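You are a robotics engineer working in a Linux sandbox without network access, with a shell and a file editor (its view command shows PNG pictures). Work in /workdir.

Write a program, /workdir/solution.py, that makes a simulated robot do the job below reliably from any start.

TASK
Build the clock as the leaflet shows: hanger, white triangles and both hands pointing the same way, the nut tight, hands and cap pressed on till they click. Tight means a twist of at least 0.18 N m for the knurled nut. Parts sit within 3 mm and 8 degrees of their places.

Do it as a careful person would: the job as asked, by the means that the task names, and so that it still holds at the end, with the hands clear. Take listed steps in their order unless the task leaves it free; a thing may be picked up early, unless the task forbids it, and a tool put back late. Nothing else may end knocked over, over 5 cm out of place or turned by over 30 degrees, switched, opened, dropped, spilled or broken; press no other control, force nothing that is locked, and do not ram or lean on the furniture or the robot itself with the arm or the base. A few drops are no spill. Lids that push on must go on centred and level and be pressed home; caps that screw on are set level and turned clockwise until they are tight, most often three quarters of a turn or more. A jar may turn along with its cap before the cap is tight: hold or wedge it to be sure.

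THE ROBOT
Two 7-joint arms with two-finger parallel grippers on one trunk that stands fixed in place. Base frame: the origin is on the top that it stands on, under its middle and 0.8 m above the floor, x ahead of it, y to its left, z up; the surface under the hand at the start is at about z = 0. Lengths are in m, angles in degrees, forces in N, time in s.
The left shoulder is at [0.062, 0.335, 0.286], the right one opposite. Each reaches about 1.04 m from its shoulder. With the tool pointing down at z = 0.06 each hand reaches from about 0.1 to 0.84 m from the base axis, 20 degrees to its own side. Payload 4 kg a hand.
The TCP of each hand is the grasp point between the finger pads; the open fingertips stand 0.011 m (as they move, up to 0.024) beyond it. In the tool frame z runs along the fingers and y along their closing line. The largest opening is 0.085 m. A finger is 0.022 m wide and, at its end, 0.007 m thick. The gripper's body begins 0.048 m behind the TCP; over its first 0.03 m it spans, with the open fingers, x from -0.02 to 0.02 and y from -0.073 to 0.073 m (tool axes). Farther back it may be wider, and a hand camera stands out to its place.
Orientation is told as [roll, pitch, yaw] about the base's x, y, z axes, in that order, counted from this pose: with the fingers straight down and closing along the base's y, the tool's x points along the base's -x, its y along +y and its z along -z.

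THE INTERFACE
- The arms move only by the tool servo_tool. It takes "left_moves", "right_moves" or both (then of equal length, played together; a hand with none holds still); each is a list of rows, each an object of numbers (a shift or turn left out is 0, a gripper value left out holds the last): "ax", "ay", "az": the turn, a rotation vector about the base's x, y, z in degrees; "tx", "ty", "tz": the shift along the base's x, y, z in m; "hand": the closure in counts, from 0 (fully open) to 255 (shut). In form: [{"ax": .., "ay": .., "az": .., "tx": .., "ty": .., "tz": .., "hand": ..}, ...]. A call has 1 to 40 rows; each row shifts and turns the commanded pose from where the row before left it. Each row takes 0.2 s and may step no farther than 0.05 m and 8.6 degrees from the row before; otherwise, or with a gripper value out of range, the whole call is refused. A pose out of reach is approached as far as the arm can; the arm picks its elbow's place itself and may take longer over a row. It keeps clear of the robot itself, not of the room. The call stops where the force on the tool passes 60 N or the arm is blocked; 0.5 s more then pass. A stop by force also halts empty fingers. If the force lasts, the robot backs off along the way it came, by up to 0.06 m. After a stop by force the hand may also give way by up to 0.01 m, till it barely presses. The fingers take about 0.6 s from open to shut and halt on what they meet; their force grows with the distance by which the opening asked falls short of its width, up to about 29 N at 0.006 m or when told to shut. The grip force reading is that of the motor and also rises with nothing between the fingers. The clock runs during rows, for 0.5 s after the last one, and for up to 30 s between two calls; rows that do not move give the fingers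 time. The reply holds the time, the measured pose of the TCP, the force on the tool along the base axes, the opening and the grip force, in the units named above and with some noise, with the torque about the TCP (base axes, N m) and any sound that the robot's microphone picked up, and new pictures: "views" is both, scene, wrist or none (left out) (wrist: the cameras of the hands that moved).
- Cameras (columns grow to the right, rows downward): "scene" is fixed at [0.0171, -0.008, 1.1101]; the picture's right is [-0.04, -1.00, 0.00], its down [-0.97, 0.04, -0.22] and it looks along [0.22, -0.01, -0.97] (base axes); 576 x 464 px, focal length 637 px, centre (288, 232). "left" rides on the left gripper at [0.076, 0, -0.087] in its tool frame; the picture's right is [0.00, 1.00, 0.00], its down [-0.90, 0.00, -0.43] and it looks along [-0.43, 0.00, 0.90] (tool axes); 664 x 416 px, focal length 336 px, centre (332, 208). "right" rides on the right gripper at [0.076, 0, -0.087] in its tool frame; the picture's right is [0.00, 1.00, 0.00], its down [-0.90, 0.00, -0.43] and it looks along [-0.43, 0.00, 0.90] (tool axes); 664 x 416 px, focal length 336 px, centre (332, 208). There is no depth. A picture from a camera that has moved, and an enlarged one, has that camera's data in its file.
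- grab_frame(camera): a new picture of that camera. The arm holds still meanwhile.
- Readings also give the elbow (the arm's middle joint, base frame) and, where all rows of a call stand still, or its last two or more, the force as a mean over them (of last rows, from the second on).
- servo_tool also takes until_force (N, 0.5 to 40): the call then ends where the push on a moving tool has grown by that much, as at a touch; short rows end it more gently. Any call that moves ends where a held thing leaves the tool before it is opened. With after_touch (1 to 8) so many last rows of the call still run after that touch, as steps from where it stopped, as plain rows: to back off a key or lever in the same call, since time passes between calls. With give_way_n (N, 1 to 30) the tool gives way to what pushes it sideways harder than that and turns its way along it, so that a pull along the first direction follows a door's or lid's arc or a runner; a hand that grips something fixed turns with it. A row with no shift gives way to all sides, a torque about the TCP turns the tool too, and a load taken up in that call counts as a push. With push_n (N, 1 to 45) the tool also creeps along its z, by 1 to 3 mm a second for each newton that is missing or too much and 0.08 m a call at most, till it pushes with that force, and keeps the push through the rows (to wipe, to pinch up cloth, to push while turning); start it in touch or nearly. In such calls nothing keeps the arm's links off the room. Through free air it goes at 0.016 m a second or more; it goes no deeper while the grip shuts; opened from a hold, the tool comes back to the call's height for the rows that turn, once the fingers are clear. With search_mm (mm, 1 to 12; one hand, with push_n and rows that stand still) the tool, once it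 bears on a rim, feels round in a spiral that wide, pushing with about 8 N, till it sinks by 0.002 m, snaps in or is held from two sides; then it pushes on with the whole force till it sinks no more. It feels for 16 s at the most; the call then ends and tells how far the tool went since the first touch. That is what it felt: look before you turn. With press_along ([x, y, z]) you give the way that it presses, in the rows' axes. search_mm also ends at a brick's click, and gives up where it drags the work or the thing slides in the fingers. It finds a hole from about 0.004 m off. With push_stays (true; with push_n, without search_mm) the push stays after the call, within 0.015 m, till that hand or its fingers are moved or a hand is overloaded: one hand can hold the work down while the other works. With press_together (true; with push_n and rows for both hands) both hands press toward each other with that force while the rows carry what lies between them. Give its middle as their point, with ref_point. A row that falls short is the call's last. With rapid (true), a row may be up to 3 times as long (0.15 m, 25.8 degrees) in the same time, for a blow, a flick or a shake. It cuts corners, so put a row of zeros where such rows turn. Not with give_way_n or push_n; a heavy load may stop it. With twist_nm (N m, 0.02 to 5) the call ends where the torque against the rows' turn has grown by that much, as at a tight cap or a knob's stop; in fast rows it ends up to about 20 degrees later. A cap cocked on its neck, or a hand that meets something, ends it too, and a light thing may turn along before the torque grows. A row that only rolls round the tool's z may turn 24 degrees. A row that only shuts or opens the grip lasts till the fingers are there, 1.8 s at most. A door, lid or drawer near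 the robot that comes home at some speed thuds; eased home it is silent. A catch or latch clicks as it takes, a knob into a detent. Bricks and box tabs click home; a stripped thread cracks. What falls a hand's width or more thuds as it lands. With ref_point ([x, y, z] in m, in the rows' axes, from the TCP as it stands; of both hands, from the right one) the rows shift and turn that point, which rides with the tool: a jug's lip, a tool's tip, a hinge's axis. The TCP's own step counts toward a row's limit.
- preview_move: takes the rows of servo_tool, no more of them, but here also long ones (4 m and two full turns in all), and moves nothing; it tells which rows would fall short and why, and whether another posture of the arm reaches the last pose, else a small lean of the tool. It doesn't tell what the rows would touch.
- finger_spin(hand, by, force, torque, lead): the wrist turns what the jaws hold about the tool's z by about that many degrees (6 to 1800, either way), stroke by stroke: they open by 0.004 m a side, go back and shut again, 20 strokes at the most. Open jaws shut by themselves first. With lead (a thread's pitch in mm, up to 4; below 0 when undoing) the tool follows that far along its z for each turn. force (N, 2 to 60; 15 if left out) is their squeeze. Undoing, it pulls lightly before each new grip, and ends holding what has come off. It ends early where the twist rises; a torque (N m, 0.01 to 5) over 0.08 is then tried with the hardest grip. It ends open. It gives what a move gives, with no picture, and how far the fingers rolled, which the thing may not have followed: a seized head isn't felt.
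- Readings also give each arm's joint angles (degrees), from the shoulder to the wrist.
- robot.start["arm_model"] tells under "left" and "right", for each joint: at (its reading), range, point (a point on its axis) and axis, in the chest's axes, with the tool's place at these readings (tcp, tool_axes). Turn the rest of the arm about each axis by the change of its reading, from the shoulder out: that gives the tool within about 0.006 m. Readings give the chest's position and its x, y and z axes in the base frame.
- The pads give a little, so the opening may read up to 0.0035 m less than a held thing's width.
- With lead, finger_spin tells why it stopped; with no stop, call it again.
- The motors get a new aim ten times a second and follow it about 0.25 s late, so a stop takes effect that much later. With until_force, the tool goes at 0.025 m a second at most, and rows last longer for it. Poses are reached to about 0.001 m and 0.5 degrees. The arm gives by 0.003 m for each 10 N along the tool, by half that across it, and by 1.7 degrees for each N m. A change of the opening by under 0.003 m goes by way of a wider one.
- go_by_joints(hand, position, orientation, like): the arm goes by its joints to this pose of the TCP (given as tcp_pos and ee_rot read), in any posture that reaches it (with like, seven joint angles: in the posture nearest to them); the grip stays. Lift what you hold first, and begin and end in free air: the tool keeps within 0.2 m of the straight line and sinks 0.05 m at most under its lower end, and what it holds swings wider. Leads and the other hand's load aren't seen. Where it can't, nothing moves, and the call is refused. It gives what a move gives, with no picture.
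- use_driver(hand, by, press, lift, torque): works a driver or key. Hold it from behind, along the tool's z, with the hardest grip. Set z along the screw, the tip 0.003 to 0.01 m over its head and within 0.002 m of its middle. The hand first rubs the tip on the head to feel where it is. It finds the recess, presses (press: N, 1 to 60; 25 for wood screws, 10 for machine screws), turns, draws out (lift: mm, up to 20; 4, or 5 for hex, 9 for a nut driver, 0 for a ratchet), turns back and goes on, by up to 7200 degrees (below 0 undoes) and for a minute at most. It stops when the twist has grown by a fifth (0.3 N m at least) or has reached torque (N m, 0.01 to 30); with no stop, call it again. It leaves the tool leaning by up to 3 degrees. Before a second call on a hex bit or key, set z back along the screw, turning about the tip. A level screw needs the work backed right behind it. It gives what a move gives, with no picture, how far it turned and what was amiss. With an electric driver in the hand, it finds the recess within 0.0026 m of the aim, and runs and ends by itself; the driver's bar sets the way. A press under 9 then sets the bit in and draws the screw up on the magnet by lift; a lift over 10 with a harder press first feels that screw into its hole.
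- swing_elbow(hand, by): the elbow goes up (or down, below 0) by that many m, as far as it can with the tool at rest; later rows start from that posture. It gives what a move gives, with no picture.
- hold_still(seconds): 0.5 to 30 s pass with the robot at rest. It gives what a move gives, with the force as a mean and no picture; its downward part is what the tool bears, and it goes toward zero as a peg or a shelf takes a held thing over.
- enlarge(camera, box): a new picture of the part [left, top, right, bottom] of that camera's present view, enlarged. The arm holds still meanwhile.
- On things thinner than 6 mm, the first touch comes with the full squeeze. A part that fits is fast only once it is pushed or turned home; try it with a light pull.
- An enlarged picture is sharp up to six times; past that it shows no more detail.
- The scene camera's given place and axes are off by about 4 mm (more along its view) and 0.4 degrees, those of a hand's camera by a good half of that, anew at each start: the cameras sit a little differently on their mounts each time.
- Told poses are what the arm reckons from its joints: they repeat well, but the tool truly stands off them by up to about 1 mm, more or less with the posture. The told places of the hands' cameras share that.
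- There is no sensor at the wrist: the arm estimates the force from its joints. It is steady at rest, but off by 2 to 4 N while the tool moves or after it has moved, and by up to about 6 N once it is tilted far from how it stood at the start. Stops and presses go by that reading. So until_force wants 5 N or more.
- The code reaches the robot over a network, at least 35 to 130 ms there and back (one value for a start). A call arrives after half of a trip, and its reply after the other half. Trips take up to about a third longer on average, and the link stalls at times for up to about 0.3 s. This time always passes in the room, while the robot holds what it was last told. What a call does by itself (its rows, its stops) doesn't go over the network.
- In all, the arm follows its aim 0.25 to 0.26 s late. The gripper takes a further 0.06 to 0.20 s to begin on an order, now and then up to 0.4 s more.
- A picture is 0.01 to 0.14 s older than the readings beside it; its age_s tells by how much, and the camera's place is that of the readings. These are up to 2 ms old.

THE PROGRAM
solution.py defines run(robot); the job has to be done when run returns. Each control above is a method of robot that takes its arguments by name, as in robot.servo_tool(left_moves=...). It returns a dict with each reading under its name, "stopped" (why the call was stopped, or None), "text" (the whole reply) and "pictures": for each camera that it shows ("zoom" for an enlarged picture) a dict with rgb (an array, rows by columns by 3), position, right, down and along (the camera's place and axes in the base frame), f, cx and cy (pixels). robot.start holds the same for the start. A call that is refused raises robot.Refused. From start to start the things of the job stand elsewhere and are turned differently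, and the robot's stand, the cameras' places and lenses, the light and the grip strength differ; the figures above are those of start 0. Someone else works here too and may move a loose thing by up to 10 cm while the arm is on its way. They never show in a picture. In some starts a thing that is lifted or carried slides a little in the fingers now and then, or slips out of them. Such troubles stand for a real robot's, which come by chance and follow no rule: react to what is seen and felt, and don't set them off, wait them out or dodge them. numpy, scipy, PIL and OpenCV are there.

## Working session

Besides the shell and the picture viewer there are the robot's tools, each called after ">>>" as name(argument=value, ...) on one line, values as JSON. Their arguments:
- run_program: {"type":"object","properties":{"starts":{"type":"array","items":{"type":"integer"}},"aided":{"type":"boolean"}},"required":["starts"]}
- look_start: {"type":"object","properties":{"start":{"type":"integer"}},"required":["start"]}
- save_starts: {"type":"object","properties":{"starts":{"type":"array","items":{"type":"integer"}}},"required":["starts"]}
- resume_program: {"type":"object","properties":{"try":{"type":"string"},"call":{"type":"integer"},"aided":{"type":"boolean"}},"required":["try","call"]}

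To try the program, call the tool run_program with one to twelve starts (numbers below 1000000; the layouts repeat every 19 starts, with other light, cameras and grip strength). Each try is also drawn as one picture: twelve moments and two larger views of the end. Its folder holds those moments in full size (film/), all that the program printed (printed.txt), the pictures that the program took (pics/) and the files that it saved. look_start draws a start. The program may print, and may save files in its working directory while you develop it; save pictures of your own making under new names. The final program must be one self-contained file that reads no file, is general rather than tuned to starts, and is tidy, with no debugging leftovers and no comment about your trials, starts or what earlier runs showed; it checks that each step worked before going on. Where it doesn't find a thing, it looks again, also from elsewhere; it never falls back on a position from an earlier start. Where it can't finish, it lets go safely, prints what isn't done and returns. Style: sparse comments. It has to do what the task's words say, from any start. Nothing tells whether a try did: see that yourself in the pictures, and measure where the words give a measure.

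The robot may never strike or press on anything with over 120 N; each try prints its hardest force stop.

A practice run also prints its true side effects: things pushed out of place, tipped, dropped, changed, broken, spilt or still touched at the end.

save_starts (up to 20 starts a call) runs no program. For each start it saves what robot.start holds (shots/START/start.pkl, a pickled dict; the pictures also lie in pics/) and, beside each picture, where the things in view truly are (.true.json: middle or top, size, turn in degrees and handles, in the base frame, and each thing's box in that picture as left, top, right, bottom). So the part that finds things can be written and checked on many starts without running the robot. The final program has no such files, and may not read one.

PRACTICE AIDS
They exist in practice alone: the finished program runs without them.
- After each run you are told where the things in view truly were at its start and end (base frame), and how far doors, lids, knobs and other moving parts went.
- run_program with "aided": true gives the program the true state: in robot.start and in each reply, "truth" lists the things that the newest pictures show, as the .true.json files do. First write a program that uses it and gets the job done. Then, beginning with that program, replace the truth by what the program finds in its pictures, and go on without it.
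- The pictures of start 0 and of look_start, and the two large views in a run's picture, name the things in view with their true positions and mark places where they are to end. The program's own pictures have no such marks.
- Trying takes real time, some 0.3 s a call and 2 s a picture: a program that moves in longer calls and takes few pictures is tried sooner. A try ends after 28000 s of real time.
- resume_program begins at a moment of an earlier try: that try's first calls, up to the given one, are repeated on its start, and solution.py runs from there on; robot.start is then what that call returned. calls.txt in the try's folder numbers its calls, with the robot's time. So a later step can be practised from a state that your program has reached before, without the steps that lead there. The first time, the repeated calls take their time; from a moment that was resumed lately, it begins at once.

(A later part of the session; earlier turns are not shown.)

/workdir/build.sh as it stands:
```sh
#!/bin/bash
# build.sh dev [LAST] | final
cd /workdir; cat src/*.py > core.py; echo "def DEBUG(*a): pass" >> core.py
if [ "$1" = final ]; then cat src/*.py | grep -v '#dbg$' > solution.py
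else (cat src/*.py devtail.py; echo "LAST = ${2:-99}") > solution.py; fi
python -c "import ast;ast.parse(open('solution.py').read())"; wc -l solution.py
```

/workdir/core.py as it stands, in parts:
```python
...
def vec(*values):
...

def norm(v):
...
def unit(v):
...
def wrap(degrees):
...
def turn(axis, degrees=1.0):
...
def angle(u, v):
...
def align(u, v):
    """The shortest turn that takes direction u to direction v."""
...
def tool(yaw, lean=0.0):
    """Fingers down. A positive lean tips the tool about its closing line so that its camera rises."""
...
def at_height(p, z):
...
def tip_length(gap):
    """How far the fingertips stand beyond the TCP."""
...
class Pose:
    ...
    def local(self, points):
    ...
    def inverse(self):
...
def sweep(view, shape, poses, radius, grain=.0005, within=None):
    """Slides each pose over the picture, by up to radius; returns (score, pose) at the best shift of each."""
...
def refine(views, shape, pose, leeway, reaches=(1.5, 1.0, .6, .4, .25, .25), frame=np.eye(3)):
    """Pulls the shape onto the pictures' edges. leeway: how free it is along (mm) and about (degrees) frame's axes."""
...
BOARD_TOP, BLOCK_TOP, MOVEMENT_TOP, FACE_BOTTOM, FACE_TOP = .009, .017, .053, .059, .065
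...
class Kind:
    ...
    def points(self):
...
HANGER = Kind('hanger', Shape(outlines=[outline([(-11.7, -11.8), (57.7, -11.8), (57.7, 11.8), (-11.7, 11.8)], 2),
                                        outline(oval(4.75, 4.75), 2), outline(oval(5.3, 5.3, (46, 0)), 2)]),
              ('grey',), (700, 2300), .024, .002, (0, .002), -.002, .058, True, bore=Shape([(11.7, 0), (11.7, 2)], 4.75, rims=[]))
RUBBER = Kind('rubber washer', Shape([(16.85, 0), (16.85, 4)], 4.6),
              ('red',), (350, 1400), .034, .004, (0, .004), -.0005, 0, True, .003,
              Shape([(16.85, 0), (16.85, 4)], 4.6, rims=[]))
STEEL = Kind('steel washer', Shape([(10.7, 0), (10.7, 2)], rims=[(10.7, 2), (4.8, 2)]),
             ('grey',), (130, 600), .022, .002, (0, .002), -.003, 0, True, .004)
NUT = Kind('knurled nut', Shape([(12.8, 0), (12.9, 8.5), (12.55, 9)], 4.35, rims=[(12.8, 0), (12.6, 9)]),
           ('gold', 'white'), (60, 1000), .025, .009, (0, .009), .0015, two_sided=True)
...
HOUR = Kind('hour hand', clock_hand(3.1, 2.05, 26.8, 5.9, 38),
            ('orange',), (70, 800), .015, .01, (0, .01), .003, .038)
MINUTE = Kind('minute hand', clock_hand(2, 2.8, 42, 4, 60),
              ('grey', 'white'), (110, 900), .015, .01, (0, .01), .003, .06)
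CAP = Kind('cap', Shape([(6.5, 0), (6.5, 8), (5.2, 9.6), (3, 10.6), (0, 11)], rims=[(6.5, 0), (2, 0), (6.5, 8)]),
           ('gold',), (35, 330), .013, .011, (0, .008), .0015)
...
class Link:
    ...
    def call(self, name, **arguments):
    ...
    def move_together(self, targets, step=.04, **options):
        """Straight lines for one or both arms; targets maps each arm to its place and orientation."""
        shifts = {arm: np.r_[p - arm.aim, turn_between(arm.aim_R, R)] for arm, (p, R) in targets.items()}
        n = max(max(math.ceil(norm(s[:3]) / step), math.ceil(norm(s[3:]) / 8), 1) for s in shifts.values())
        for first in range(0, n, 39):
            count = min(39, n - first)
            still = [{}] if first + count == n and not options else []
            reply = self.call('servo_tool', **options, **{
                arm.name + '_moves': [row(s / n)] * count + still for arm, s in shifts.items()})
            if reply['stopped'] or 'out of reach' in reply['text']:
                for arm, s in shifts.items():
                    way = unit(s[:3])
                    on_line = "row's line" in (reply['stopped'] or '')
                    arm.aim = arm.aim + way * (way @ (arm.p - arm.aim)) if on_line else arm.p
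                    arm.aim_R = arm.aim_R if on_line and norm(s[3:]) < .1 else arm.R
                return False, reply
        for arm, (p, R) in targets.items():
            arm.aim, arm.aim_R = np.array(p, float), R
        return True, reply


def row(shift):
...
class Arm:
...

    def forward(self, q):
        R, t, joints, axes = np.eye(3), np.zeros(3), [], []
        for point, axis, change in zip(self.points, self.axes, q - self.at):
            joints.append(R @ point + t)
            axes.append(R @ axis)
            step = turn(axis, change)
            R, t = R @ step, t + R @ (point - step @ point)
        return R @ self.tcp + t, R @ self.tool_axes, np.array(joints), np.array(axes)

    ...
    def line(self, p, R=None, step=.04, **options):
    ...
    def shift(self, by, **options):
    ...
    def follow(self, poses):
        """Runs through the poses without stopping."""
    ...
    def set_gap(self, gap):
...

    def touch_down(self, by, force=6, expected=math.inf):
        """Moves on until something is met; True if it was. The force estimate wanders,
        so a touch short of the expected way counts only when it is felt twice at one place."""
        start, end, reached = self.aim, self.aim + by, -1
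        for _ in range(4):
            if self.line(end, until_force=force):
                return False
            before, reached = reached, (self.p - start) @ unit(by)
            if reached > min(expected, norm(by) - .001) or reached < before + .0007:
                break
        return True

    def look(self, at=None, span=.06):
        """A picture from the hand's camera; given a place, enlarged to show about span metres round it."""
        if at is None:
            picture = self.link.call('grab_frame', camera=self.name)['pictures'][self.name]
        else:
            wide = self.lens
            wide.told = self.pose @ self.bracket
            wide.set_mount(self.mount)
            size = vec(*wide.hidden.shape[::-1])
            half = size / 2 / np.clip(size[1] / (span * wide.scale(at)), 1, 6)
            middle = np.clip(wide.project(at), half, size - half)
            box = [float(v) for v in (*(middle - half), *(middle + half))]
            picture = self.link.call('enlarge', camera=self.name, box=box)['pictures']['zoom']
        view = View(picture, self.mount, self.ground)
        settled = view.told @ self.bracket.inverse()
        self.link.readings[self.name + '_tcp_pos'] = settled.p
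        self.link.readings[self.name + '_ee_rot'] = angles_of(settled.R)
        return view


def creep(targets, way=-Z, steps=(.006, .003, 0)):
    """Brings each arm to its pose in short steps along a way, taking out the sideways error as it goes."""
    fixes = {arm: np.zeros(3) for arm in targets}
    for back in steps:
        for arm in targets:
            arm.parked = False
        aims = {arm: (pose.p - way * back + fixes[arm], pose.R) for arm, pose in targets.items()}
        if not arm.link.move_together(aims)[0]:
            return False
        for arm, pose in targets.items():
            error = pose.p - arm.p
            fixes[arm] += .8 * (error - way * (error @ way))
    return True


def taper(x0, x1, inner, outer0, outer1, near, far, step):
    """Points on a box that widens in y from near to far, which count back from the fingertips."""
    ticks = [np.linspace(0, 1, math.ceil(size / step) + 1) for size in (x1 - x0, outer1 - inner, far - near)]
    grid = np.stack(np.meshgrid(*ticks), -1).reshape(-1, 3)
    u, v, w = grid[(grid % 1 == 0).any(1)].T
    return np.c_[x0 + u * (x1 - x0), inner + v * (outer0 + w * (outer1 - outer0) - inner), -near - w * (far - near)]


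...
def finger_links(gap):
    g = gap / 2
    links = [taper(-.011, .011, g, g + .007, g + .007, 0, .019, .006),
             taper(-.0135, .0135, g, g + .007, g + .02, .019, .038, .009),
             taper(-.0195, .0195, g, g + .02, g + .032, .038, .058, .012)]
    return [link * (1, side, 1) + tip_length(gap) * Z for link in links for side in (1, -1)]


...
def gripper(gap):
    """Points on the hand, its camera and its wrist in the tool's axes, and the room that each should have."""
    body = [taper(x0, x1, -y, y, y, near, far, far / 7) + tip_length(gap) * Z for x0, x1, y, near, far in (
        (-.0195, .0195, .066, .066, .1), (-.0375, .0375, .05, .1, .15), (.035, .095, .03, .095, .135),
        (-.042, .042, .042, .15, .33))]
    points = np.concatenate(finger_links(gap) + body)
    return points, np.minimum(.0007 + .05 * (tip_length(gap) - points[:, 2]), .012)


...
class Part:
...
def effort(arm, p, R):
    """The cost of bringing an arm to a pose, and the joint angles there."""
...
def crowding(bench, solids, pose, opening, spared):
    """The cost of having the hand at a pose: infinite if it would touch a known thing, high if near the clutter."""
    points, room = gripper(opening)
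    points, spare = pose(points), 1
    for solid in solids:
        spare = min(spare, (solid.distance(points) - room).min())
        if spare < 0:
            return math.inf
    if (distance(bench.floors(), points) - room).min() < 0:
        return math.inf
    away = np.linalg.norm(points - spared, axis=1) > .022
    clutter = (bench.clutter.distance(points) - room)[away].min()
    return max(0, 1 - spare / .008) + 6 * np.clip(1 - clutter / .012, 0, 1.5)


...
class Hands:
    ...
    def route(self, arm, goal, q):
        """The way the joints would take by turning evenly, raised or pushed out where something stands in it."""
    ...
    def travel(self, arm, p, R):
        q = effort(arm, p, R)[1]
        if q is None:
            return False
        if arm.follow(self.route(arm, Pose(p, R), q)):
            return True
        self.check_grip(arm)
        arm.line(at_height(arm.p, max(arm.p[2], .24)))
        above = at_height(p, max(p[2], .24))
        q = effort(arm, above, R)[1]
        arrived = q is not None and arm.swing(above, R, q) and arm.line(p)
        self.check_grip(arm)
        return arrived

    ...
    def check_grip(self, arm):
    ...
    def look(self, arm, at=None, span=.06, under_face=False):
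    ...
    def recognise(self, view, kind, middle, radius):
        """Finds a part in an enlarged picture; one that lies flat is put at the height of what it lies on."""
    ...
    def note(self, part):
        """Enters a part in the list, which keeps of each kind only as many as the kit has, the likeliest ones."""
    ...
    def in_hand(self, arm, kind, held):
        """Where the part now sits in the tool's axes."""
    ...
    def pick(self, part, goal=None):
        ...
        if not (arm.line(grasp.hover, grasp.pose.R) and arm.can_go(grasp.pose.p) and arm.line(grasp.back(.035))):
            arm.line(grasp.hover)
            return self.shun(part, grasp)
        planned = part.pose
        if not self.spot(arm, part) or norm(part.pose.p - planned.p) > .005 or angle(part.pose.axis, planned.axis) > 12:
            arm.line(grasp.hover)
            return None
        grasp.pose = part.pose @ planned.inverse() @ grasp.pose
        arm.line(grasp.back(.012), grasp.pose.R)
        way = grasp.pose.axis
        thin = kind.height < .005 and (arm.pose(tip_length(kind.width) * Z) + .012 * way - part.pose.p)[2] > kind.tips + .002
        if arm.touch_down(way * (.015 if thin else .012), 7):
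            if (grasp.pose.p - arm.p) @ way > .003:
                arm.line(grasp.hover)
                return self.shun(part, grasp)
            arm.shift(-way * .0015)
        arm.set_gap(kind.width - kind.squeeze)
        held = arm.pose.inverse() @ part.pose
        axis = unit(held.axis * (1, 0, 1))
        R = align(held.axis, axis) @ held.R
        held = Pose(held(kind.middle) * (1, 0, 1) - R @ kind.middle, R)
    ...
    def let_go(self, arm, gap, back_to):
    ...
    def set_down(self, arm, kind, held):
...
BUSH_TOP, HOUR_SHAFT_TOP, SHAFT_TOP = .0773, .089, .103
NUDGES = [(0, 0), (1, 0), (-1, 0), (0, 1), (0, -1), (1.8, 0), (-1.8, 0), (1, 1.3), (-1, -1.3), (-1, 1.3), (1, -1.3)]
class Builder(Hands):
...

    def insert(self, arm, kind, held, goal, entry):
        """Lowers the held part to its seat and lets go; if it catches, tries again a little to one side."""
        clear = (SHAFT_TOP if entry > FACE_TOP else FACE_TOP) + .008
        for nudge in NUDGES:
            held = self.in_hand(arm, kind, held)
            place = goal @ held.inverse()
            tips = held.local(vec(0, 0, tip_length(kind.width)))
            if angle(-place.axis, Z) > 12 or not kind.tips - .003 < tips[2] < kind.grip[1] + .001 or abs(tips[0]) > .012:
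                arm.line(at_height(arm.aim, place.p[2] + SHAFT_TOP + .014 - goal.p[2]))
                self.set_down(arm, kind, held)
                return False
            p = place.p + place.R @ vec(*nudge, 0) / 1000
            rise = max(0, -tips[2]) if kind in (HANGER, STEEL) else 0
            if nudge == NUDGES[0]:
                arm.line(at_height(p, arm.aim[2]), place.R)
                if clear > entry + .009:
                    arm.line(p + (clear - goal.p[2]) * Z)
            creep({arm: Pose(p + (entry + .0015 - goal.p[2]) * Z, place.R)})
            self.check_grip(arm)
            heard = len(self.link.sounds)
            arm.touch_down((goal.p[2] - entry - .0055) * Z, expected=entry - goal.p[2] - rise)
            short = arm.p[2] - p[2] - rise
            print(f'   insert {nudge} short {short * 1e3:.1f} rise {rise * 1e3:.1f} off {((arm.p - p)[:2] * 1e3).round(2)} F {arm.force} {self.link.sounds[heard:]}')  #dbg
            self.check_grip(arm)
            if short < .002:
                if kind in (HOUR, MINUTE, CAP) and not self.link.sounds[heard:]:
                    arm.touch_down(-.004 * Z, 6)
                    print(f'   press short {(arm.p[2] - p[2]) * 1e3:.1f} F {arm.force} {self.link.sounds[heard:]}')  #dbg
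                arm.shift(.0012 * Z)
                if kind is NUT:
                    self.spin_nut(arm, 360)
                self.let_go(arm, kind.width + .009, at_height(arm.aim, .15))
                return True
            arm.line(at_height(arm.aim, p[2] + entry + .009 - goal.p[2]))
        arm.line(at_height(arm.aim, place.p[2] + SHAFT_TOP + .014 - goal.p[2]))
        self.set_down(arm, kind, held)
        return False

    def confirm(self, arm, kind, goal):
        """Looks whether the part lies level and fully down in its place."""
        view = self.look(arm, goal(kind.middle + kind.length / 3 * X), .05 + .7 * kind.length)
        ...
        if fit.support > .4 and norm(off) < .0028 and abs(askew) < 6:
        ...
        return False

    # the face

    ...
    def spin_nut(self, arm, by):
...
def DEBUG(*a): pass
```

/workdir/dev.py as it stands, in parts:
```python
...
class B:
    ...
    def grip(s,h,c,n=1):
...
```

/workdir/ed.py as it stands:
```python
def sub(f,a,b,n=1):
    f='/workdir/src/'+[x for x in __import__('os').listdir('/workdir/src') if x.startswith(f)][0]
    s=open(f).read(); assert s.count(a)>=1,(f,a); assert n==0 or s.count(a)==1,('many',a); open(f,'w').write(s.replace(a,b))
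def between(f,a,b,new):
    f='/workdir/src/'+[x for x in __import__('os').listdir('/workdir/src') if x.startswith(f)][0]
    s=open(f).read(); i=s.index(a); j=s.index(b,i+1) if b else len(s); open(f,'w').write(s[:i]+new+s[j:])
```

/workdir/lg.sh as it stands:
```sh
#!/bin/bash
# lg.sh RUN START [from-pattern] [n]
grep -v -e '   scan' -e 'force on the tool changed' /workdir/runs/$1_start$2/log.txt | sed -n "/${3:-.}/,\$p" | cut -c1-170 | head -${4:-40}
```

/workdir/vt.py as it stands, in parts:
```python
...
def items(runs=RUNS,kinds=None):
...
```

```bash
cd /workdir; python - <<'E'
from ed import *
sub('c_arm','''             taper(-.0195, .0195, g, g + .02, g + .032, .038, .058, .012)]
''','''             taper(-.0135, .0135, g, g + .02, g + .032, .038, .048, .012),
             taper(-.0135, .0135, g, g + .032, g + .036, .048, .064, .012),
             taper(-.0195, .0195, g + .002, g + .011, g + .014, .0405, .064, .008)]
''')
sub('c_arm',"np.minimum(.0007 + .05 * (tip_length(gap) - points[:, 2]), .012)","np.interp(tip_length(gap) - points[:, 2], (0, .05, .2), (.0007, .002, .012))")
sub('d_bench',"return max(0, 1 - spare / .008) + 6","return np.interp(spare, (0, .002, .01), (2.2, .8, 0)) + 6")
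between('c_arm','def creep(','def taper','''def creep(targets, way=-Z, steps=(.006, .003, 0)):
    """Brings each arm to its pose in short steps along a way, taking out the error as it goes."""
    for back in steps:
        aims = {arm: (pose.p - way * back, pose.R) for arm, pose in targets.items()}
        if not next(iter(targets)).link.move_together(aims)[0]:
            return False
        for arm in targets:
            arm.trim()
    return True


''')
sub('c_arm','''    def forward(self, q):''','''    def trim(self):
        """In free air: takes the aim to be near where the tool is, so that the next move makes up for the error."""
        self.aim = self.aim + .7 * (self.p - self.aim)

    def forward(self, q):''')
sub('c_arm',"""        n = max(max(math.ceil""","""        for arm in targets:
            arm.parked = False
        n = max(max(math.ceil""")
between('c_arm','    def touch_down','    def look','''    def touch_down(self, by, force=6, expected=math.inf, step=.002):
        """Moves on until something is met; True if it was. The force estimate wanders,
        so a touch short of the expected way counts only when it is felt twice at one place."""
        start, end, reached = self.aim, self.aim + by, -1
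        for _ in range(4):
            if self.line(end, step=step, until_force=force):
                return False
            before, reached = reached, (self.p - start) @ unit(by)
            if reached > min(expected, norm(by) - .001) or reached < before + .0007:
                break
        return True

    def stir_down(self, depth, radius, force=6):
        """Sinks slowly while circling, so that a part resting on a rim finds its way in; False if it was held up."""
        turns = max(2, round(depth / .001))
        t = np.linspace(0, 1, min(6 * turns, 39) + 1)
        r = radius * np.minimum(1, np.minimum(t, 1 - t) * turns * 2)
        path = np.c_[r * np.cos(2 * np.pi * turns * t), r * np.sin(2 * np.pi * turns * t), -depth * t]
        rows = [row(shift) for shift in np.diff(path, axis=0)]
        stopped = self.link.call('servo_tool', until_force=force, **{self.name + '_moves': rows})['stopped']
        self.aim = self.p if stopped else self.aim - depth * Z
        return not stopped

''')
sub('e_hands','''        if arm.follow(self.route(arm, Pose(p, R), q)):
            return True
''','''        if arm.follow(self.route(arm, Pose(p, R), q)):
            arm.trim()
            return True
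''')
sub('e_hands','''        arm.line(grasp.back(.012), grasp.pose.R)
        way = grasp.pose.axis
''','''        way = grasp.pose.axis
        arm.trim()
        creep({arm: grasp.pose}, way, [.012])
''')
sub('e_hands',"if arm.touch_down(way * (.015 if thin else .012), 7):","if arm.touch_down(grasp.back(-.003 * thin) - arm.aim, 7, .009):")
sub('b_kit',"True, .003,\n","True, .0045,\n")
between('f_job','    def insert(','    # the face','''    def insert(self, arm, kind, held, goal, entry):
        """Lowers the held part to its seat and lets go; if it catches, tries again a little to one side."""
        clear = (SHAFT_TOP if entry > FACE_TOP else FACE_TOP) + .008
        for nudge in NUDGES:
            held = self.in_hand(arm, kind, held)
            place = goal @ held.inverse()
            tips = held.local(vec(0, 0, tip_length(kind.width)))
            if angle(-place.axis, Z) > 12 or not kind.tips - .003 < tips[2] < kind.grip[1] + .001 or abs(tips[0]) > .012:
                break
            p = place.p + place.R @ vec(*nudge, 0) / 1000
            rise = max(0, -tips[2]) if kind in (HANGER, STEEL) else 0
            if nudge == NUDGES[0]:
                arm.line(at_height(p, arm.aim[2]), place.R)
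                arm.trim()
                if clear > entry + .009:
                    creep({arm: Pose(p + (clear - goal.p[2]) * Z, place.R)}, steps=[0])
            creep({arm: Pose(p + (entry + .0015 - goal.p[2]) * Z, place.R)})
            self.check_grip(arm)
            heard, off = len(self.link.sounds), arm.p - p  #dbg
            heard = len(self.link.sounds)
            entered = arm.stir_down(.0045, .0008)
            print(f'   stir {entered} from {(off[:2] * 1e3).round(2)} at {(arm.p - p + goal.p - entry * Z)[2] * 1e3:.1f} F {arm.force} gap {arm.gap}')  #dbg
            way = arm.aim[2] - p[2] - rise
            arm.touch_down(-(way + .003) * Z, expected=way - .0015)
            short = arm.p[2] - p[2] - rise
            print(f'   insert {nudge} short {short * 1e3:.1f} rise {rise * 1e3:.1f} off {((arm.p - p)[:2] * 1e3).round(2)} F {arm.force} gap {arm.gap} {self.link.sounds[heard:]}')  #dbg
            if short < .002 or arm.gap < arm.least_gap:
                if kind in (HOUR, MINUTE, CAP) and not self.link.sounds[heard:] and short < .002:
                    arm.touch_down(-.004 * Z, 6, step=.001)
                    print(f'   press short {(arm.p[2] - p[2]) * 1e3:.1f} F {arm.force} {self.link.sounds[heard:]}')  #dbg
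                arm.shift(.0008 * Z)
                if kind is NUT:
                    self.spin_nut(arm, 360)
                self.let_go(arm, kind.width + .009, at_height(arm.aim, .15))
                return True
            arm.line(at_height(arm.aim, p[2] + entry + .009 - goal.p[2]))
        arm.line(at_height(arm.aim, place.p[2] + SHAFT_TOP + .014 - goal.p[2]))
        self.set_down(arm, kind, held)
        return False

    def seated(self, arm, kind, goal):
        """Looks whether the part lies level and fully down in its place; if so, gives its pose."""
        middle = goal(kind.middle + kind.length / 3 * X)
        arm.line(at_height(middle, goal.p[2] + .075) + .012 * arm.aim_R[:, 0] * (1, 1, 0))
        view = self.look(arm, middle, .05 + .7 * kind.length)
        fits, spin = [], 4 * bool(kind.length)
        for lift in (0, .002, .004, .006, .009):
            poses = [Pose(goal.p + lift * Z, goal.R @ turn(Z, a)) for a in range(-2 * spin, 2 * spin + 1, 2)]
            fits.append(refine([view], kind.shape, sweep(view, kind.shape, poses, .0005, .0003)[0][1],
                               (.15, .15, .3, .3, .3, spin), (.8, .6, .4, .25, .25)))
        fit = max(fits, key=lambda f: f.gain + 3 * (f is fits[0]))
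        off, askew = goal.local(fit.pose.p), wrap(fit.pose.yaw - goal.yaw)
        print(f'  seated {kind.name} off {(off * 1e3).round(1)} yaw {askew:.1f} tilt {fit.pose.tilt:.1f}', [round(f.support, 2) for f in fits])  #dbg
        DEBUG('seated', view, kind.shape, fit)  #dbg
        return fit.pose if fit.support > .45 and off[2] < .003 and abs(askew) < 6 else None

    def tamp(self, arm, kind, goal):
        """Works a washer that hangs on the bush down, with a fingertip on either side of the shaft."""
        arm.set_gap(.0115)
        R = arm.aim_R if kind is not HANGER else min(
            (goal.R @ tool(yaw) for yaw in (90, -90)), key=lambda R: effort(arm, arm.p, R)[0])
        over = at_height(goal.p, BUSH_TOP + kind.height + .003 + tip_length(.0115))
        if self.travel(arm, at_height(over, .16), R) and creep({arm: Pose(over, R)}, steps=(.03, .006, 0)):
            arm.stir_down(.007, .0014)
            arm.touch_down((goal.p[2] - BUSH_TOP + .002) * Z)
        arm.line(at_height(arm.aim, .15))
        arm.set_gap(kind.width + .015)

    def confirm(self, arm, kind, goal):
        pose = self.seated(arm, kind, goal)
        if not pose and kind in (RUBBER, STEEL):
            self.tamp(arm, kind, goal)
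            pose = self.seated(arm, kind, goal)
        if pose:
            self.note(Part(kind, pose, placed=True))
            return True
        view = self.look(arm, goal(kind.middle) + .008 * Z, .07 + kind.length)
        fit = self.recognise(view, kind, goal(kind.middle) + .008 * Z, .025)
        if fit.support > .5:
            self.note(Part(kind, fit.pose, fit.support))
        return False

''')
sub('f_job','''        R = arm.aim_R if kind is not HANGER else min(
            (goal.R @ tool(yaw) for yaw in (90, -90)), key=lambda R: effort(arm, arm.p, R)[0])
''','''        R = align(arm.aim_R[:, 2], -Z) @ arm.aim_R
''')
E
grep -n "parked" src/*.py | head -20; ./build.sh dev 8;  time python /tmp/a.py | cut -c1-250 | grep -E 'None$|None '
```

```text
src/c_arm.py:23:            arm.parked = False
src/c_arm.py:62:        self.parked = False
src/c_arm.py:134:        self.parked = False
src/c_arm.py:156:        self.parked = False
src/d_bench.py:218:            grasp.cost += effort(arm, grasp.hover, R)[0] + .4 * arm.parked + max(-.8 * arm.side * centre[1], 0)
src/e_hands.py:66:        if not arm.parked:
src/e_hands.py:67:            arm.parked = self.perch(arm, vec(.19, .55 * arm.side, .34), arm.side * vec(150, 90, 30))
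src/e_hands.py:74:        return max(self.arms, key=lambda arm: arm.side * p[1] - .08 * arm.parked)
src/f_job.py:410:        holder, lean = next((arm, lean) for lean in (33, 28, 23) for arm in sorted(self.arms, key=lambda a: not a.parked)
src/f_job.py:431:            if not arm.parked:
1877 solution.py
6 [ 0.335 -0.01 ] 11 5.2 stud(0.35, -0.13):r4.3/30|r0.3/0 stud(0.35, 0.09):None|None
11 [ 0.335 -0.16 ] 11 6.5 stud(0.35, -0.08):None|None stud(0.2, -0.4):l4.0/15|l4.0/15 hour (0.32, -0.04):r4.2/0|r1.3/0 cap(0.42, -0.15):None|l0.6/0
real	1m50.452s
user	1m50.435s
sys	0m0.072s
```

>>> run_program(starts=[5,6,10,12])

```text
start 5: the program ran to its end; ended at 366 s after 246 calls; force stops 0; side effects: none; picture: runs/023_start5/film.png
truly, at the start (base frame, m): clock hanger middle [0.453, -0.095, 0.018], turned 0.0 degrees; rubber washer middle [0.217, 0.02, 0.019], turned -90.0 degrees; poured clock face middle [0.4, 0.14, 0.062], turned -90.0 degrees; steel washer middle [0.217, -0.045, 0.018], turned -90.0 degrees; hour stud middle [0.156, -0.214, 0.008], turned 118.0 degrees; hour stud middle [0.425, -0.154, 0.017], turned -50.0 degrees; hour stud middle [0.357, -0.16, 0.017], turned 33.0 degrees; hour stud middle [0.158, -0.248, 0.008], turned -67.0 degrees; knurled nut middle [0.13, 0.098, 0.005], turned -60.0 degrees; hour hand middle [0.182, 0.218, 0.014], turned 78.0 degrees; minute hand middle [0.4, 0.007, 0.014], turned -6.0 degrees; centre cap middle [0.298, 0.04, 0.015], turned 41.0 degrees; cup of magenta paint middle [0.416, -0.322, 0.024], turned -90.0 degrees; cup of white paint middle [0.328, -0.336, 0.024], turned -50.0 degrees; cup of yellow paint middle [0.435, -0.425, 0.024], turned -160.0 degrees; tub lid middle [0.617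, -0.354, 0.005], turned -90.0 degrees
truly, at the end (base frame, m): clock hanger middle [0.359, -0.059, 0.054], turned -89.0 degrees; rubber washer middle [0.217, 0.02, 0.019], turned -90.0 degrees; poured clock face middle [0.4, 0.14, 0.062], turned -90.0 degrees; steel washer middle [0.217, -0.045, 0.018], turned -90.0 degrees; hour stud middle [0.156, -0.214, 0.008], turned 118.0 degrees; hour stud middle [0.425, -0.154, 0.017], turned -50.0 degrees; hour stud middle [0.357, -0.16, 0.017], turned 33.0 degrees; hour stud middle [0.158, -0.248, 0.008], turned -67.0 degrees; knurled nut middle [0.13, 0.098, 0.005], turned -60.0 degrees; hour hand middle [0.182, 0.218, 0.014], turned 78.0 degrees; minute hand middle [0.4, 0.007, 0.014], turned -6.0 degrees; centre cap middle [0.298, 0.04, 0.015], turned 41.0 degrees; wet coaster middle [0.285, 0.585, 0.063], turned 70.0 degrees; wet coaster middle [0.295, 0.455, 0.063], turned 110.0 degrees; cup of black paint middle [0.235, -0.445, 0.043], turned -90.0 degrees; yoghurt pot middle [0.285, 0.585, 0.03], turned 30.0 degrees
truly, parts that move: blower switch slides from 0 (shut) to 9 (open) mm: 0 at the start, 0 to 0 on the way, 0 at the end
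FAILED hanger Failed('the hanger could not be picked up')

start 6: the program ran to its end; ended at 400 s after 256 calls; force stops 0; side effects: none; picture: runs/023_start6/film.png
truly, at the start (base frame, m): clock hanger middle [0.453, -0.045, 0.018], turned 0.0 degrees; rubber washer middle [0.217, 0.07, 0.019], turned -90.0 degrees; poured clock face middle [0.4, 0.19, 0.062], turned -90.0 degrees; steel washer middle [0.217, 0.005, 0.018], turned -90.0 degrees; hour stud middle [0.474, -0.141, 0.017], turned -20.0 degrees; hour stud middle [0.351, -0.126, 0.017], turned 14.0 degrees; hour stud middle [0.269, 0.13, 0.017], turned 97.0 degrees; hour stud middle [0.351, 0.086, 0.017], turned -78.0 degrees; knurled nut middle [0.182, -0.11, 0.014], turned 151.0 degrees; hour hand middle [0.129, -0.055, 0.005], turned 99.0 degrees; minute hand middle [0.146, 0.201, 0.005], turned -125.0 degrees; centre cap middle [0.377, -0.213, 0.015], turned -4.0 degrees; clock leaflet middle [0.595, 0.05, 0.133], turned -90.0 degrees; clock kit board middle [0.335, 0.04, 0.03], turned -90.0 degrees; clock movement middle [0.335, -0.01, 0.07], turned -90.0 degrees; cup of magenta paint middle [0.416, -0.272, 0.024], turned -90.0 degrees
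truly, at the end (base frame, m): clock hanger middle [0.359, -0.01, 0.054], turned -90.0 degrees; rubber washer middle [0.336, -0.011, 0.057], turned -100.0 degrees; poured clock face middle [0.4, 0.19, 0.062], turned -90.0 degrees; steel washer middle [0.217, 0.005, 0.018], turned -90.0 degrees; hour stud middle [0.474, -0.141, 0.017], turned -20.0 degrees; hour stud middle [0.351, -0.126, 0.017], turned 14.0 degrees; hour stud middle [0.269, 0.13, 0.017], turned 97.0 degrees; hour stud middle [0.351, 0.086, 0.017], turned -78.0 degrees; knurled nut middle [0.182, -0.11, 0.014], turned 151.0 degrees; hour hand middle [0.129, -0.055, 0.005], turned 99.0 degrees; minute hand middle [0.146, 0.201, 0.005], turned -125.0 degrees; centre cap middle [0.377, -0.213, 0.015], turned -4.0 degrees; wet coaster middle [0.295, 0.505, 0.063], turned 110.0 degrees; wet coaster middle [0.285, 0.635, 0.063], turned 70.0 degrees; kitchen scale tare button middle [0.204, -0.625, 0.019], slid to -0.0 (shut 0.0, open 0.002); yoghurt pot middle [0.295, 0.505, 0.03], turned 30.0 degrees
truly, parts that move: blower switch slides from 0 (shut) to 9 (open) mm: 0 at the start, 0 to 0 on the way, 0 at the end; kitchen scale tare button slides from 0 (shut) to 2 (open) mm: -0 at the start, -0 to -0 on the way, -0 at the end
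FAILED clearing round the movement Failed('the stud lies where no hand can take it')

start 10: the program ran to its end; ended at 388 s after 238 calls; force stops 0; side effects: none; picture: runs/023_start10/film.png
truly, at the start (base frame, m): clock hanger middle [0.453, 0.005, 0.018], turned 0.0 degrees; rubber washer middle [0.217, 0.12, 0.019], turned -90.0 degrees; poured clock face middle [0.4, 0.24, 0.062], turned -90.0 degrees; steel washer middle [0.217, 0.055, 0.018], turned -90.0 degrees; hour stud middle [0.262, -0.184, 0.008], turned -5.0 degrees; hour stud middle [0.417, -0.11, 0.017], turned -33.0 degrees; hour stud middle [0.3, -0.066, 0.017], turned 49.0 degrees; hour stud middle [0.185, -0.129, 0.017], turned 63.0 degrees; knurled nut middle [0.112, -0.009, 0.005], turned 59.0 degrees; hour hand middle [0.213, 0.181, 0.014], turned -18.0 degrees; minute hand middle [0.061, 0.132, 0.005], turned 141.0 degrees; centre cap middle [0.474, 0.099, 0.015], turned -52.0 degrees; clock leaflet middle [0.595, 0.1, 0.133], turned -90.0 degrees; clock movement middle [0.335, 0.04, 0.07], turned -90.0 degrees; clock kit board middle [0.335, 0.09, 0.03], turned -90.0 degrees; cup of magenta paint middle [0.416, -0.222, 0.024], turned -90.0 degrees
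truly, at the end (base frame, m): clock hanger middle [0.357, 0.041, 0.054], turned -91.0 degrees; rubber washer middle [0.335, 0.041, 0.057], turned 17.0 degrees; poured clock face middle [0.335, 0.04, 0.062], turned -89.0 degrees; steel washer middle [0.257, -0.074, 0.01], turned -98.0 degrees; hour stud middle [0.262, -0.184, 0.008], turned -5.0 degrees; hour stud middle [0.417, -0.11, 0.017], turned -33.0 degrees; hour stud middle [0.216, -0.019, 0.017], turned 43.0 degrees; hour stud middle [0.185, -0.129, 0.017], turned 63.0 degrees; knurled nut middle [0.112, -0.009, 0.005], turned 59.0 degrees; hour hand middle [0.213, 0.182, 0.014], turned -18.0 degrees; minute hand middle [0.061, 0.132, 0.005], turned 141.0 degrees; centre cap middle [0.474, 0.099, 0.015], turned -52.0 degrees; wet coaster middle [0.295, 0.555, 0.063], turned 110.0 degrees; kitchen scale tare button middle [0.204, -0.575, 0.019], slid to -0.0 (shut 0.0, open 0.002); yoghurt pot middle [0.295, 0.555, 0.03], turned 30.0 degrees; kitchen scale middle [0.29, -0.52, 0.009], turned -90.0 degrees
truly, parts that move: kitchen scale tare button slides from 0 (shut) to 2 (open) mm: -0 at the start, -0 to -0 on the way, -0 at the end; blower switch slides from 0 (shut) to 9 (open) mm: 0 at the start, 0 to 0 on the way, 0 at the end
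FAILED steel washer Failed('the steel washer lies where no hand can take it')

start 12: the program ran to its end; ended at 435 s after 317 calls; force stops 0; side effects: none; picture: runs/023_start12/film.png
truly, at the start (base frame, m): clock hanger middle [0.453, -0.095, 0.018], turned 0.0 degrees; rubber washer middle [0.217, 0.02, 0.019], turned -90.0 degrees; poured clock face middle [0.4, 0.14, 0.062], turned -90.0 degrees; steel washer middle [0.217, -0.045, 0.018], turned -90.0 degrees; hour stud middle [0.129, -0.163, 0.008], turned -1.0 degrees; hour stud middle [0.446, -0.2, 0.017], turned -31.0 degrees; hour stud middle [0.428, -0.039, 0.017], turned 84.0 degrees; hour stud middle [0.214, -0.181, 0.017], turned 162.0 degrees; knurled nut middle [0.303, 0.057, 0.014], turned 144.0 degrees; hour hand middle [0.02, 0.119, 0.005], turned -10.0 degrees; minute hand middle [0.123, -0.069, 0.005], turned -155.0 degrees; centre cap middle [0.134, 0.013, 0.006], turned -167.0 degrees; clock movement middle [0.335, -0.06, 0.07], turned -90.0 degrees; clock kit board middle [0.335, -0.01, 0.03], turned -90.0 degrees; clock leaflet middle [0.595, 0.0, 0.133], turned -90.0 degrees; cup of magenta paint middle [0.416, -0.322, 0.024], turned -90.0 degrees
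truly, at the end (base frame, m): clock hanger middle [0.357, -0.06, 0.054], turned -90.0 degrees; rubber washer middle [0.335, -0.06, 0.057], turned 105.0 degrees; poured clock face middle [0.335, -0.059, 0.062], turned -89.0 degrees; steel washer middle [0.217, -0.045, 0.018], turned -90.0 degrees; hour stud middle [0.129, -0.163, 0.008], turned -1.0 degrees; hour stud middle [0.446, -0.2, 0.017], turned -30.0 degrees; hour stud middle [0.427, -0.039, 0.017], turned 84.0 degrees; hour stud middle [0.214, -0.181, 0.017], turned 163.0 degrees; knurled nut middle [0.302, 0.057, 0.014], turned 144.0 degrees; hour hand middle [0.02, 0.119, 0.005], turned -10.0 degrees; minute hand middle [0.123, -0.069, 0.005], turned -155.0 degrees; centre cap middle [0.134, 0.013, 0.006], turned -167.0 degrees; wet coaster middle [0.285, 0.585, 0.063], turned 70.0 degrees; wet coaster middle [0.295, 0.455, 0.063], turned 110.0 degrees; cup of black paint middle [0.235, -0.445, 0.043], turned -90.0 degrees; yoghurt pot middle [0.285, 0.585, 0.03], turned 30.0 degrees
truly, parts that move: blower switch slides from 0 (shut) to 9 (open) mm: 0 at the start, 0 to 0 on the way, 0 at the end
FAILED steel washer Failed('the steel washer could not be picked up')
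```

```bash
cd /workdir; ./lg.sh 023 5 'DONE find' 22; echo; ./lg.sh 023 10 'DONE clear' 48; echo; ./lg.sh 023 12 'DONE face' 14; grep -h -e stir -e insert -e seated runs/023*/log.txt | cut -c1-130 | head -30
```

```text
DONE finding the parts 76.5 127 cpu 7
  grasp hanger right cost 0.7 direct True slant 0 yaw -90 open 0.037 p [ 0.4524 -0.1144  0.0385]
   spot hanger [ 0.4534 -0.1182  0.017 ] s0.98 t0
  grasp hanger right cost 0.5 direct True slant 0 yaw -90 open 0.037 p [ 0.4534 -0.1142  0.0385]
   spot hanger [ 0.4538 -0.1185  0.017 ] s0.97 t0
   gripped gap 0.024 force 41.0 at [0.001  0.0003 0.0001]
   bore [ 2.2 -1.  21. ] s0.79
   hand hanger was [ 4.4 -0.  21.6] steady [ 2.5 -1.5 21. ] s0.74 free [ 3.  -1.2 20.2] s0.68 turn 0.3 gap 0.024
   shaft [ 0.3  -0.09 -0.01] yaw -0.23 s0.73
   bore [-0.  -1.3 24.3] s0.83
   hand hanger was [ 2.2 -1.  21. ] steady [ 2.5 -0.8 21. ] s0.71 free [ 1.3 -1.2 24.3] s0.77 turn 2.3 gap 0.024
   stir True from [0.2  0.05] at -2.9 F [0.2 0.3 0.8] gap 0.024
   insert (0, 0) short 21.4 rise 0.0 off [-0.1  -0.05] F [-0.5  0.2  0.1] gap 0.024 []
   bore [-0.3 -1.2 24.9] s0.73
   hand hanger was [-0.  -1.3 24.3] steady [ 0.1 -1.2 24.9] s0.76 free [ 0.4 -1.2 24.5] s0.83 turn 0.6 gap 0.024
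   stir True from [0.09 0.27] at -3.4 F [1.4 1.6 2. ] gap 0.024
   insert (1, 0) short 20.8 rise 0.0 off [ 1.09 -0.03] F [-1.2 -1.4 -0.9] gap 0.024 []
   bore [-0.4 -1.1 25. ] s0.73
   hand hanger was [-0.3 -1.2 24.9] steady [ 0.1 -1.2 25. ] s0.75 free [ 0.3 -1.2 24.5] s0.83 turn 0.7 gap 0.024
   stir True from [-0.44 -0.04] at -3.0 F [-0.7 -1.7 -0.1] gap 0.024
   insert (-1, 0) short -0.9 rise 0.0 off [0.36 0.06] F [-1.   0.6  2.1] gap 0.024 []
  seated hanger off [-0.6  0.2 -0. ] yaw 0.0 tilt 0.0 [np.float64(0.43), np.float64(0.34), np.float64(0.24), np.float64(0.28), np.float64(0.36)]

DONE clearing round the movement 227.2 472 cpu 13
  face [0.4002 0.2406 0.0585] yaw -0.17 s0.89
   end left [-0.47  1.46 -0.02] s0.82
   end right [-0.58 -1.3   0.  ] s0.77
   squeeze 0.003 2.1 [array([3.3, 2.9, 0.1]), array([-0.3, -1.2,  1.6])]
   squeeze 0.004 3.0 [array([ 3.9,  3.9, -0.6]), array([-0.4, -2.1,  0.5])]
   squeeze 0.005 5.5 [array([ 3.4,  5.6, -0.3]), array([-1.3, -5.3, -0.9])]
   squeeze 0.006 6.4 [array([ 3.9,  6.5, -0.4]), array([-1.1, -6.2, -0.5])]
   end left [-6.03  8.31 -0.  ] s0.25
   end right [-5.01 -3.59  0.  ] s0.17
  face [0.3354 0.0408 0.0588] yaw 0.87 s0.91
DONE face 289.8 565 cpu 14
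  grasp steel washer left cost 1.3 direct True slant 0 yaw -50 open 0.035 p [0.2173 0.0555 0.0377]
   spot steel washer [0.2181 0.0555 0.017 ] s0.71 t0
  grasp steel washer left cost 5.9 direct False slant 45 yaw -120 open 0.035 p [0.2136 0.0477 0.0355]
   spot steel washer [0.2175 0.0547 0.017 ] s0.81 t0
  grasp steel washer left cost 5.2 direct False slant 45 yaw -120 open 0.035 p [0.213  0.0469 0.0355]
   spot steel washer [0.2168 0.0544 0.017 ] s0.76 t0
   gripped gap 0.0213 force 10.9 at [ 0.0007  0.0012 -0.001 ]
   hand steel washer was [ 6.9  0.  17.8] steady [ 6.6 -0.1 18.1] s0.87 free [ 6.6 -0.1 18.2] s0.88 turn 0.2 gap 0.0213
   hand steel washer was [ 6.6 -0.1 18.1] steady [16.8  0.1  8.2] s0.52 free [14.1 -0.  10.7] s0.81 turn 11.5 gap 0.0213
  set down steel washer [ 0.2493 -0.0886  0.0961] tilt 13 short 0.0796
  grasp steel washer left cost 0.7 direct True slant 13 yaw -120 open 0.035 p [ 0.2516 -0.0847  0.1163]
   spot steel washer [ 0.2484 -0.0855  0.0935] s0.44 t49
  shun
  grasp stud right cost 0.3 direct True slant 1 yaw 170 open 0.027 p [ 0.2152 -0.059   0.0408]
   spot stud [ 0.2132 -0.0578  0.009 ] s0.96 t0
  grasp stud right cost 0.1 direct True slant 0 yaw 170 open 0.027 p [ 0.2132 -0.0578  0.0404]
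   spot stud [ 0.2136 -0.0577  0.009 ] s0.95 t0
   gripped gap 0.014 force 18.1 at [0.0001 0.0004 0.0004]
   hand stud was [ 0.2 -0.  31.8] steady [-0.5  0.9 32. ] s0.65 free [-0.5  0.9 32.3] s0.67 turn 0.8 gap 0.014
   hand stud was [-0.5  0.9 32. ] steady [-0.8  0.9 32.3] s0.65 free [-0.3  0.9 32.3] s0.67 turn 1.9 gap 0.014
  set down stud [ 0.2158 -0.0191  0.0095] tilt 0 short 0.0008
Traceback (most recent call last):
  File "solution.py", line 1869, in run
    try: step()
         ~~~~^^
  File "solution.py", line 1403, in <lambda>
    ('steel washer', lambda: self.stack(STEEL, FACE_TOP, BUSH_TOP)),
                             ~~~~~~~~~~^^^^^^^^^^^^^^^^^^^^^^^^^^^
  File "solution.py", line 1493, in stack
    self.install(kind, self.bench.seat(seat), entry, sight)
    ~~~~~~~~~~~~^^^^^^^^^^^^^^^^^^^^^^^^^^^^^^^^^^^^^^^^^^^
  File "solution.py", line 1519, in install
    arm, held = self.fetch(kind, goal)
                ~~~~~~~~~~^^^^^^^^^^^^
  File "solution.py", line 1377, in fetch
    if taken := self.pick(part, goal):

DONE face 253.7 488 cpu 11
  grasp steel washer left cost 1.9 direct True slant 0 yaw -50 open 0.035 p [ 0.2169 -0.0453  0.0412]
   spot steel washer [ 0.2169 -0.0458  0.017 ] s0.66 t0
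  grasp steel washer left cost 1.1 direct True slant 0 yaw -50 open 0.035 p [ 0.2169 -0.0458  0.0377]
   spot steel washer [ 0.217  -0.0454  0.017 ] s0.68 t0
   gripped gap 0.0272 force 37.6 at [-0.0008 -0.0003 -0.0007]
  grasp steel washer left cost 1.8 direct True slant 0 yaw -50 open 0.035 p [ 0.217  -0.0454  0.0412]
   spot steel washer [ 0.2168 -0.0464  0.017 ] s0.66 t0
  grasp steel washer left cost 1.2 direct True slant 0 yaw -50 open 0.035 p [ 0.2168 -0.0464  0.0377]
   spot steel washer [ 0.2167 -0.0456  0.017 ] s0.71 t0
   gripped gap 0.0272 force 37.3 at [-0.0003 -0.0005  0.0001]
  grasp steel washer left cost 1.0 direct True slant 0 yaw -50 open 0.035 p [ 0.2167 -0.0456  0.0377]
   spot steel washer [ 0.2166 -0.0464  0.017 ] s0.69 t0
  grasp steel washer left cost 1.1 direct True slant 0 yaw -50 open 0.035 p [ 0.2166 -0.0464  0.0377]
   stir False from [-1.22 -0.06] at 0.4 F [ 0.4 -1.7  2.7] gap 0.0241
   insert (0, 0) short 22.7 rise 2.0 off [-1.02 -0.16] F [ 0.4  0.9 -0.5] gap 0.0241 []
   stir False from [-0.39  0.07] at 1.1 F [ 0.1 -1.4  3.1] gap 0.0241
   insert (1, 0) short 22.7 rise 2.7 off [ 0.91 -0.23] F [ 0.  -0.5  0.3] gap 0.0241 []
   stir False from [-0.22 -0.08] at 1.1 F [0.3 0.  2.5] gap 0.0241
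   insert (-1, 0) short 22.6 rise 2.8 off [-0.32 -0.18] F [ 0.2 -0.1  0.7] gap 0.0241 []
   stir True from [-0.16  0.11] at -2.5 F [-0.4 -0.4 -0.5] gap 0.0241
   insert (0, 1) short 0.3 rise 2.8 off [-0.06 -0.69] F [-1.5  0.7 -0.9] gap 0.0241 []
  seated hanger off [-0.7  0.7  0.1] yaw 0.5 tilt 0.1 [np.float64(0.6), np.float64(0.53), np.float64(0.37), np.float64(0.4), np.fl
   stir True from [ 0.1  -0.34] at -1.8 F [2.  1.8 2.1] gap 0.0316
   insert (0, 0) short 0.8 rise 0.0 off [ 0.9  -0.04] F [ 3.7  0.6 -0.6] gap 0.0316 []
  seated rubber washer off [-0.1 -0.5 -0. ] yaw -0.0 tilt 0.1 [np.float64(0.71), np.float64(0.54), np.float64(0.28), np.float64(0.
   stir True from [ 0.25 -0.34] at -2.6 F [-0.5 -0.3  0.1] gap 0.0241
   insert (0, 0) short -0.0 rise 0.0 off [ 0.75 -0.94] F [ 1.9 -1.5  1.5] gap 0.0241 []
  seated hanger off [-0.6 -0.5 -0.1] yaw -0.1 tilt 0.1 [np.float64(0.54), np.float64(0.46), np.float64(0.29), np.float64(0.32), np
   stir True from [0.32 0.4 ] at -3.9 F [-0.3 -1.4 -0.1] gap 0.0316
   insert (0, 0) short 17.3 rise 0.0 off [0.62 0.2 ] F [-0.2 -1.   1.2] gap 0.0316 []
   stir True from [ 0.1  -0.01] at -3.0 F [ 0.1 -0.1  0.2] gap 0.0316
   insert (1, 0) short 16.7 rise 0.0 off [-0.3  -0.01] F [-0.9 -0.4  0.9] gap 0.0316 []
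   stir True from [0.11 0.16] at -3.9 F [0.1 0.2 0.2] gap 0.0316
   insert (-1, 0) short -2.6 rise 0.0 off [ 0.31 -0.24] F [-0.5  0.7 -0.1] gap 0.0316 []
  seated rubber washer off [ 0.8  0.5 -0.1] yaw -0.0 tilt 0.1 [np.float64(0.66), np.float64(0.3), np.float64(0.34), np.float64(0.2
   stir True from [0.2  0.05] at -2.9 F [0.2 0.3 0.8] gap 0.024
   insert (0, 0) short 21.4 rise 0.0 off [-0.1  -0.05] F [-0.5  0.2  0.1] gap 0.024 []
   stir True from [0.09 0.27] at -3.4 F [1.4 1.6 2. ] gap 0.024
   insert (1, 0) short 20.8 rise 0.0 off [ 1.09 -0.03] F [-1.2 -1.4 -0.9] gap 0.024 []
   stir True from [-0.44 -0.04] at -3.0 F [-0.7 -1.7 -0.1] gap 0.024
   insert (-1, 0) short -0.9 rise 0.0 off [0.36 0.06] F [-1.   0.6  2.1] gap 0.024 []
  seated hanger off [-0.6  0.2 -0. ] yaw 0.0 tilt 0.0 [np.float64(0.43), np.float64(0.34), np.float64(0.24), np.float64(0.28), np.
   stir True from [-0.15 -0.91] at -3.5 F [-1.2  0.3 -0.9] gap 0.024
```

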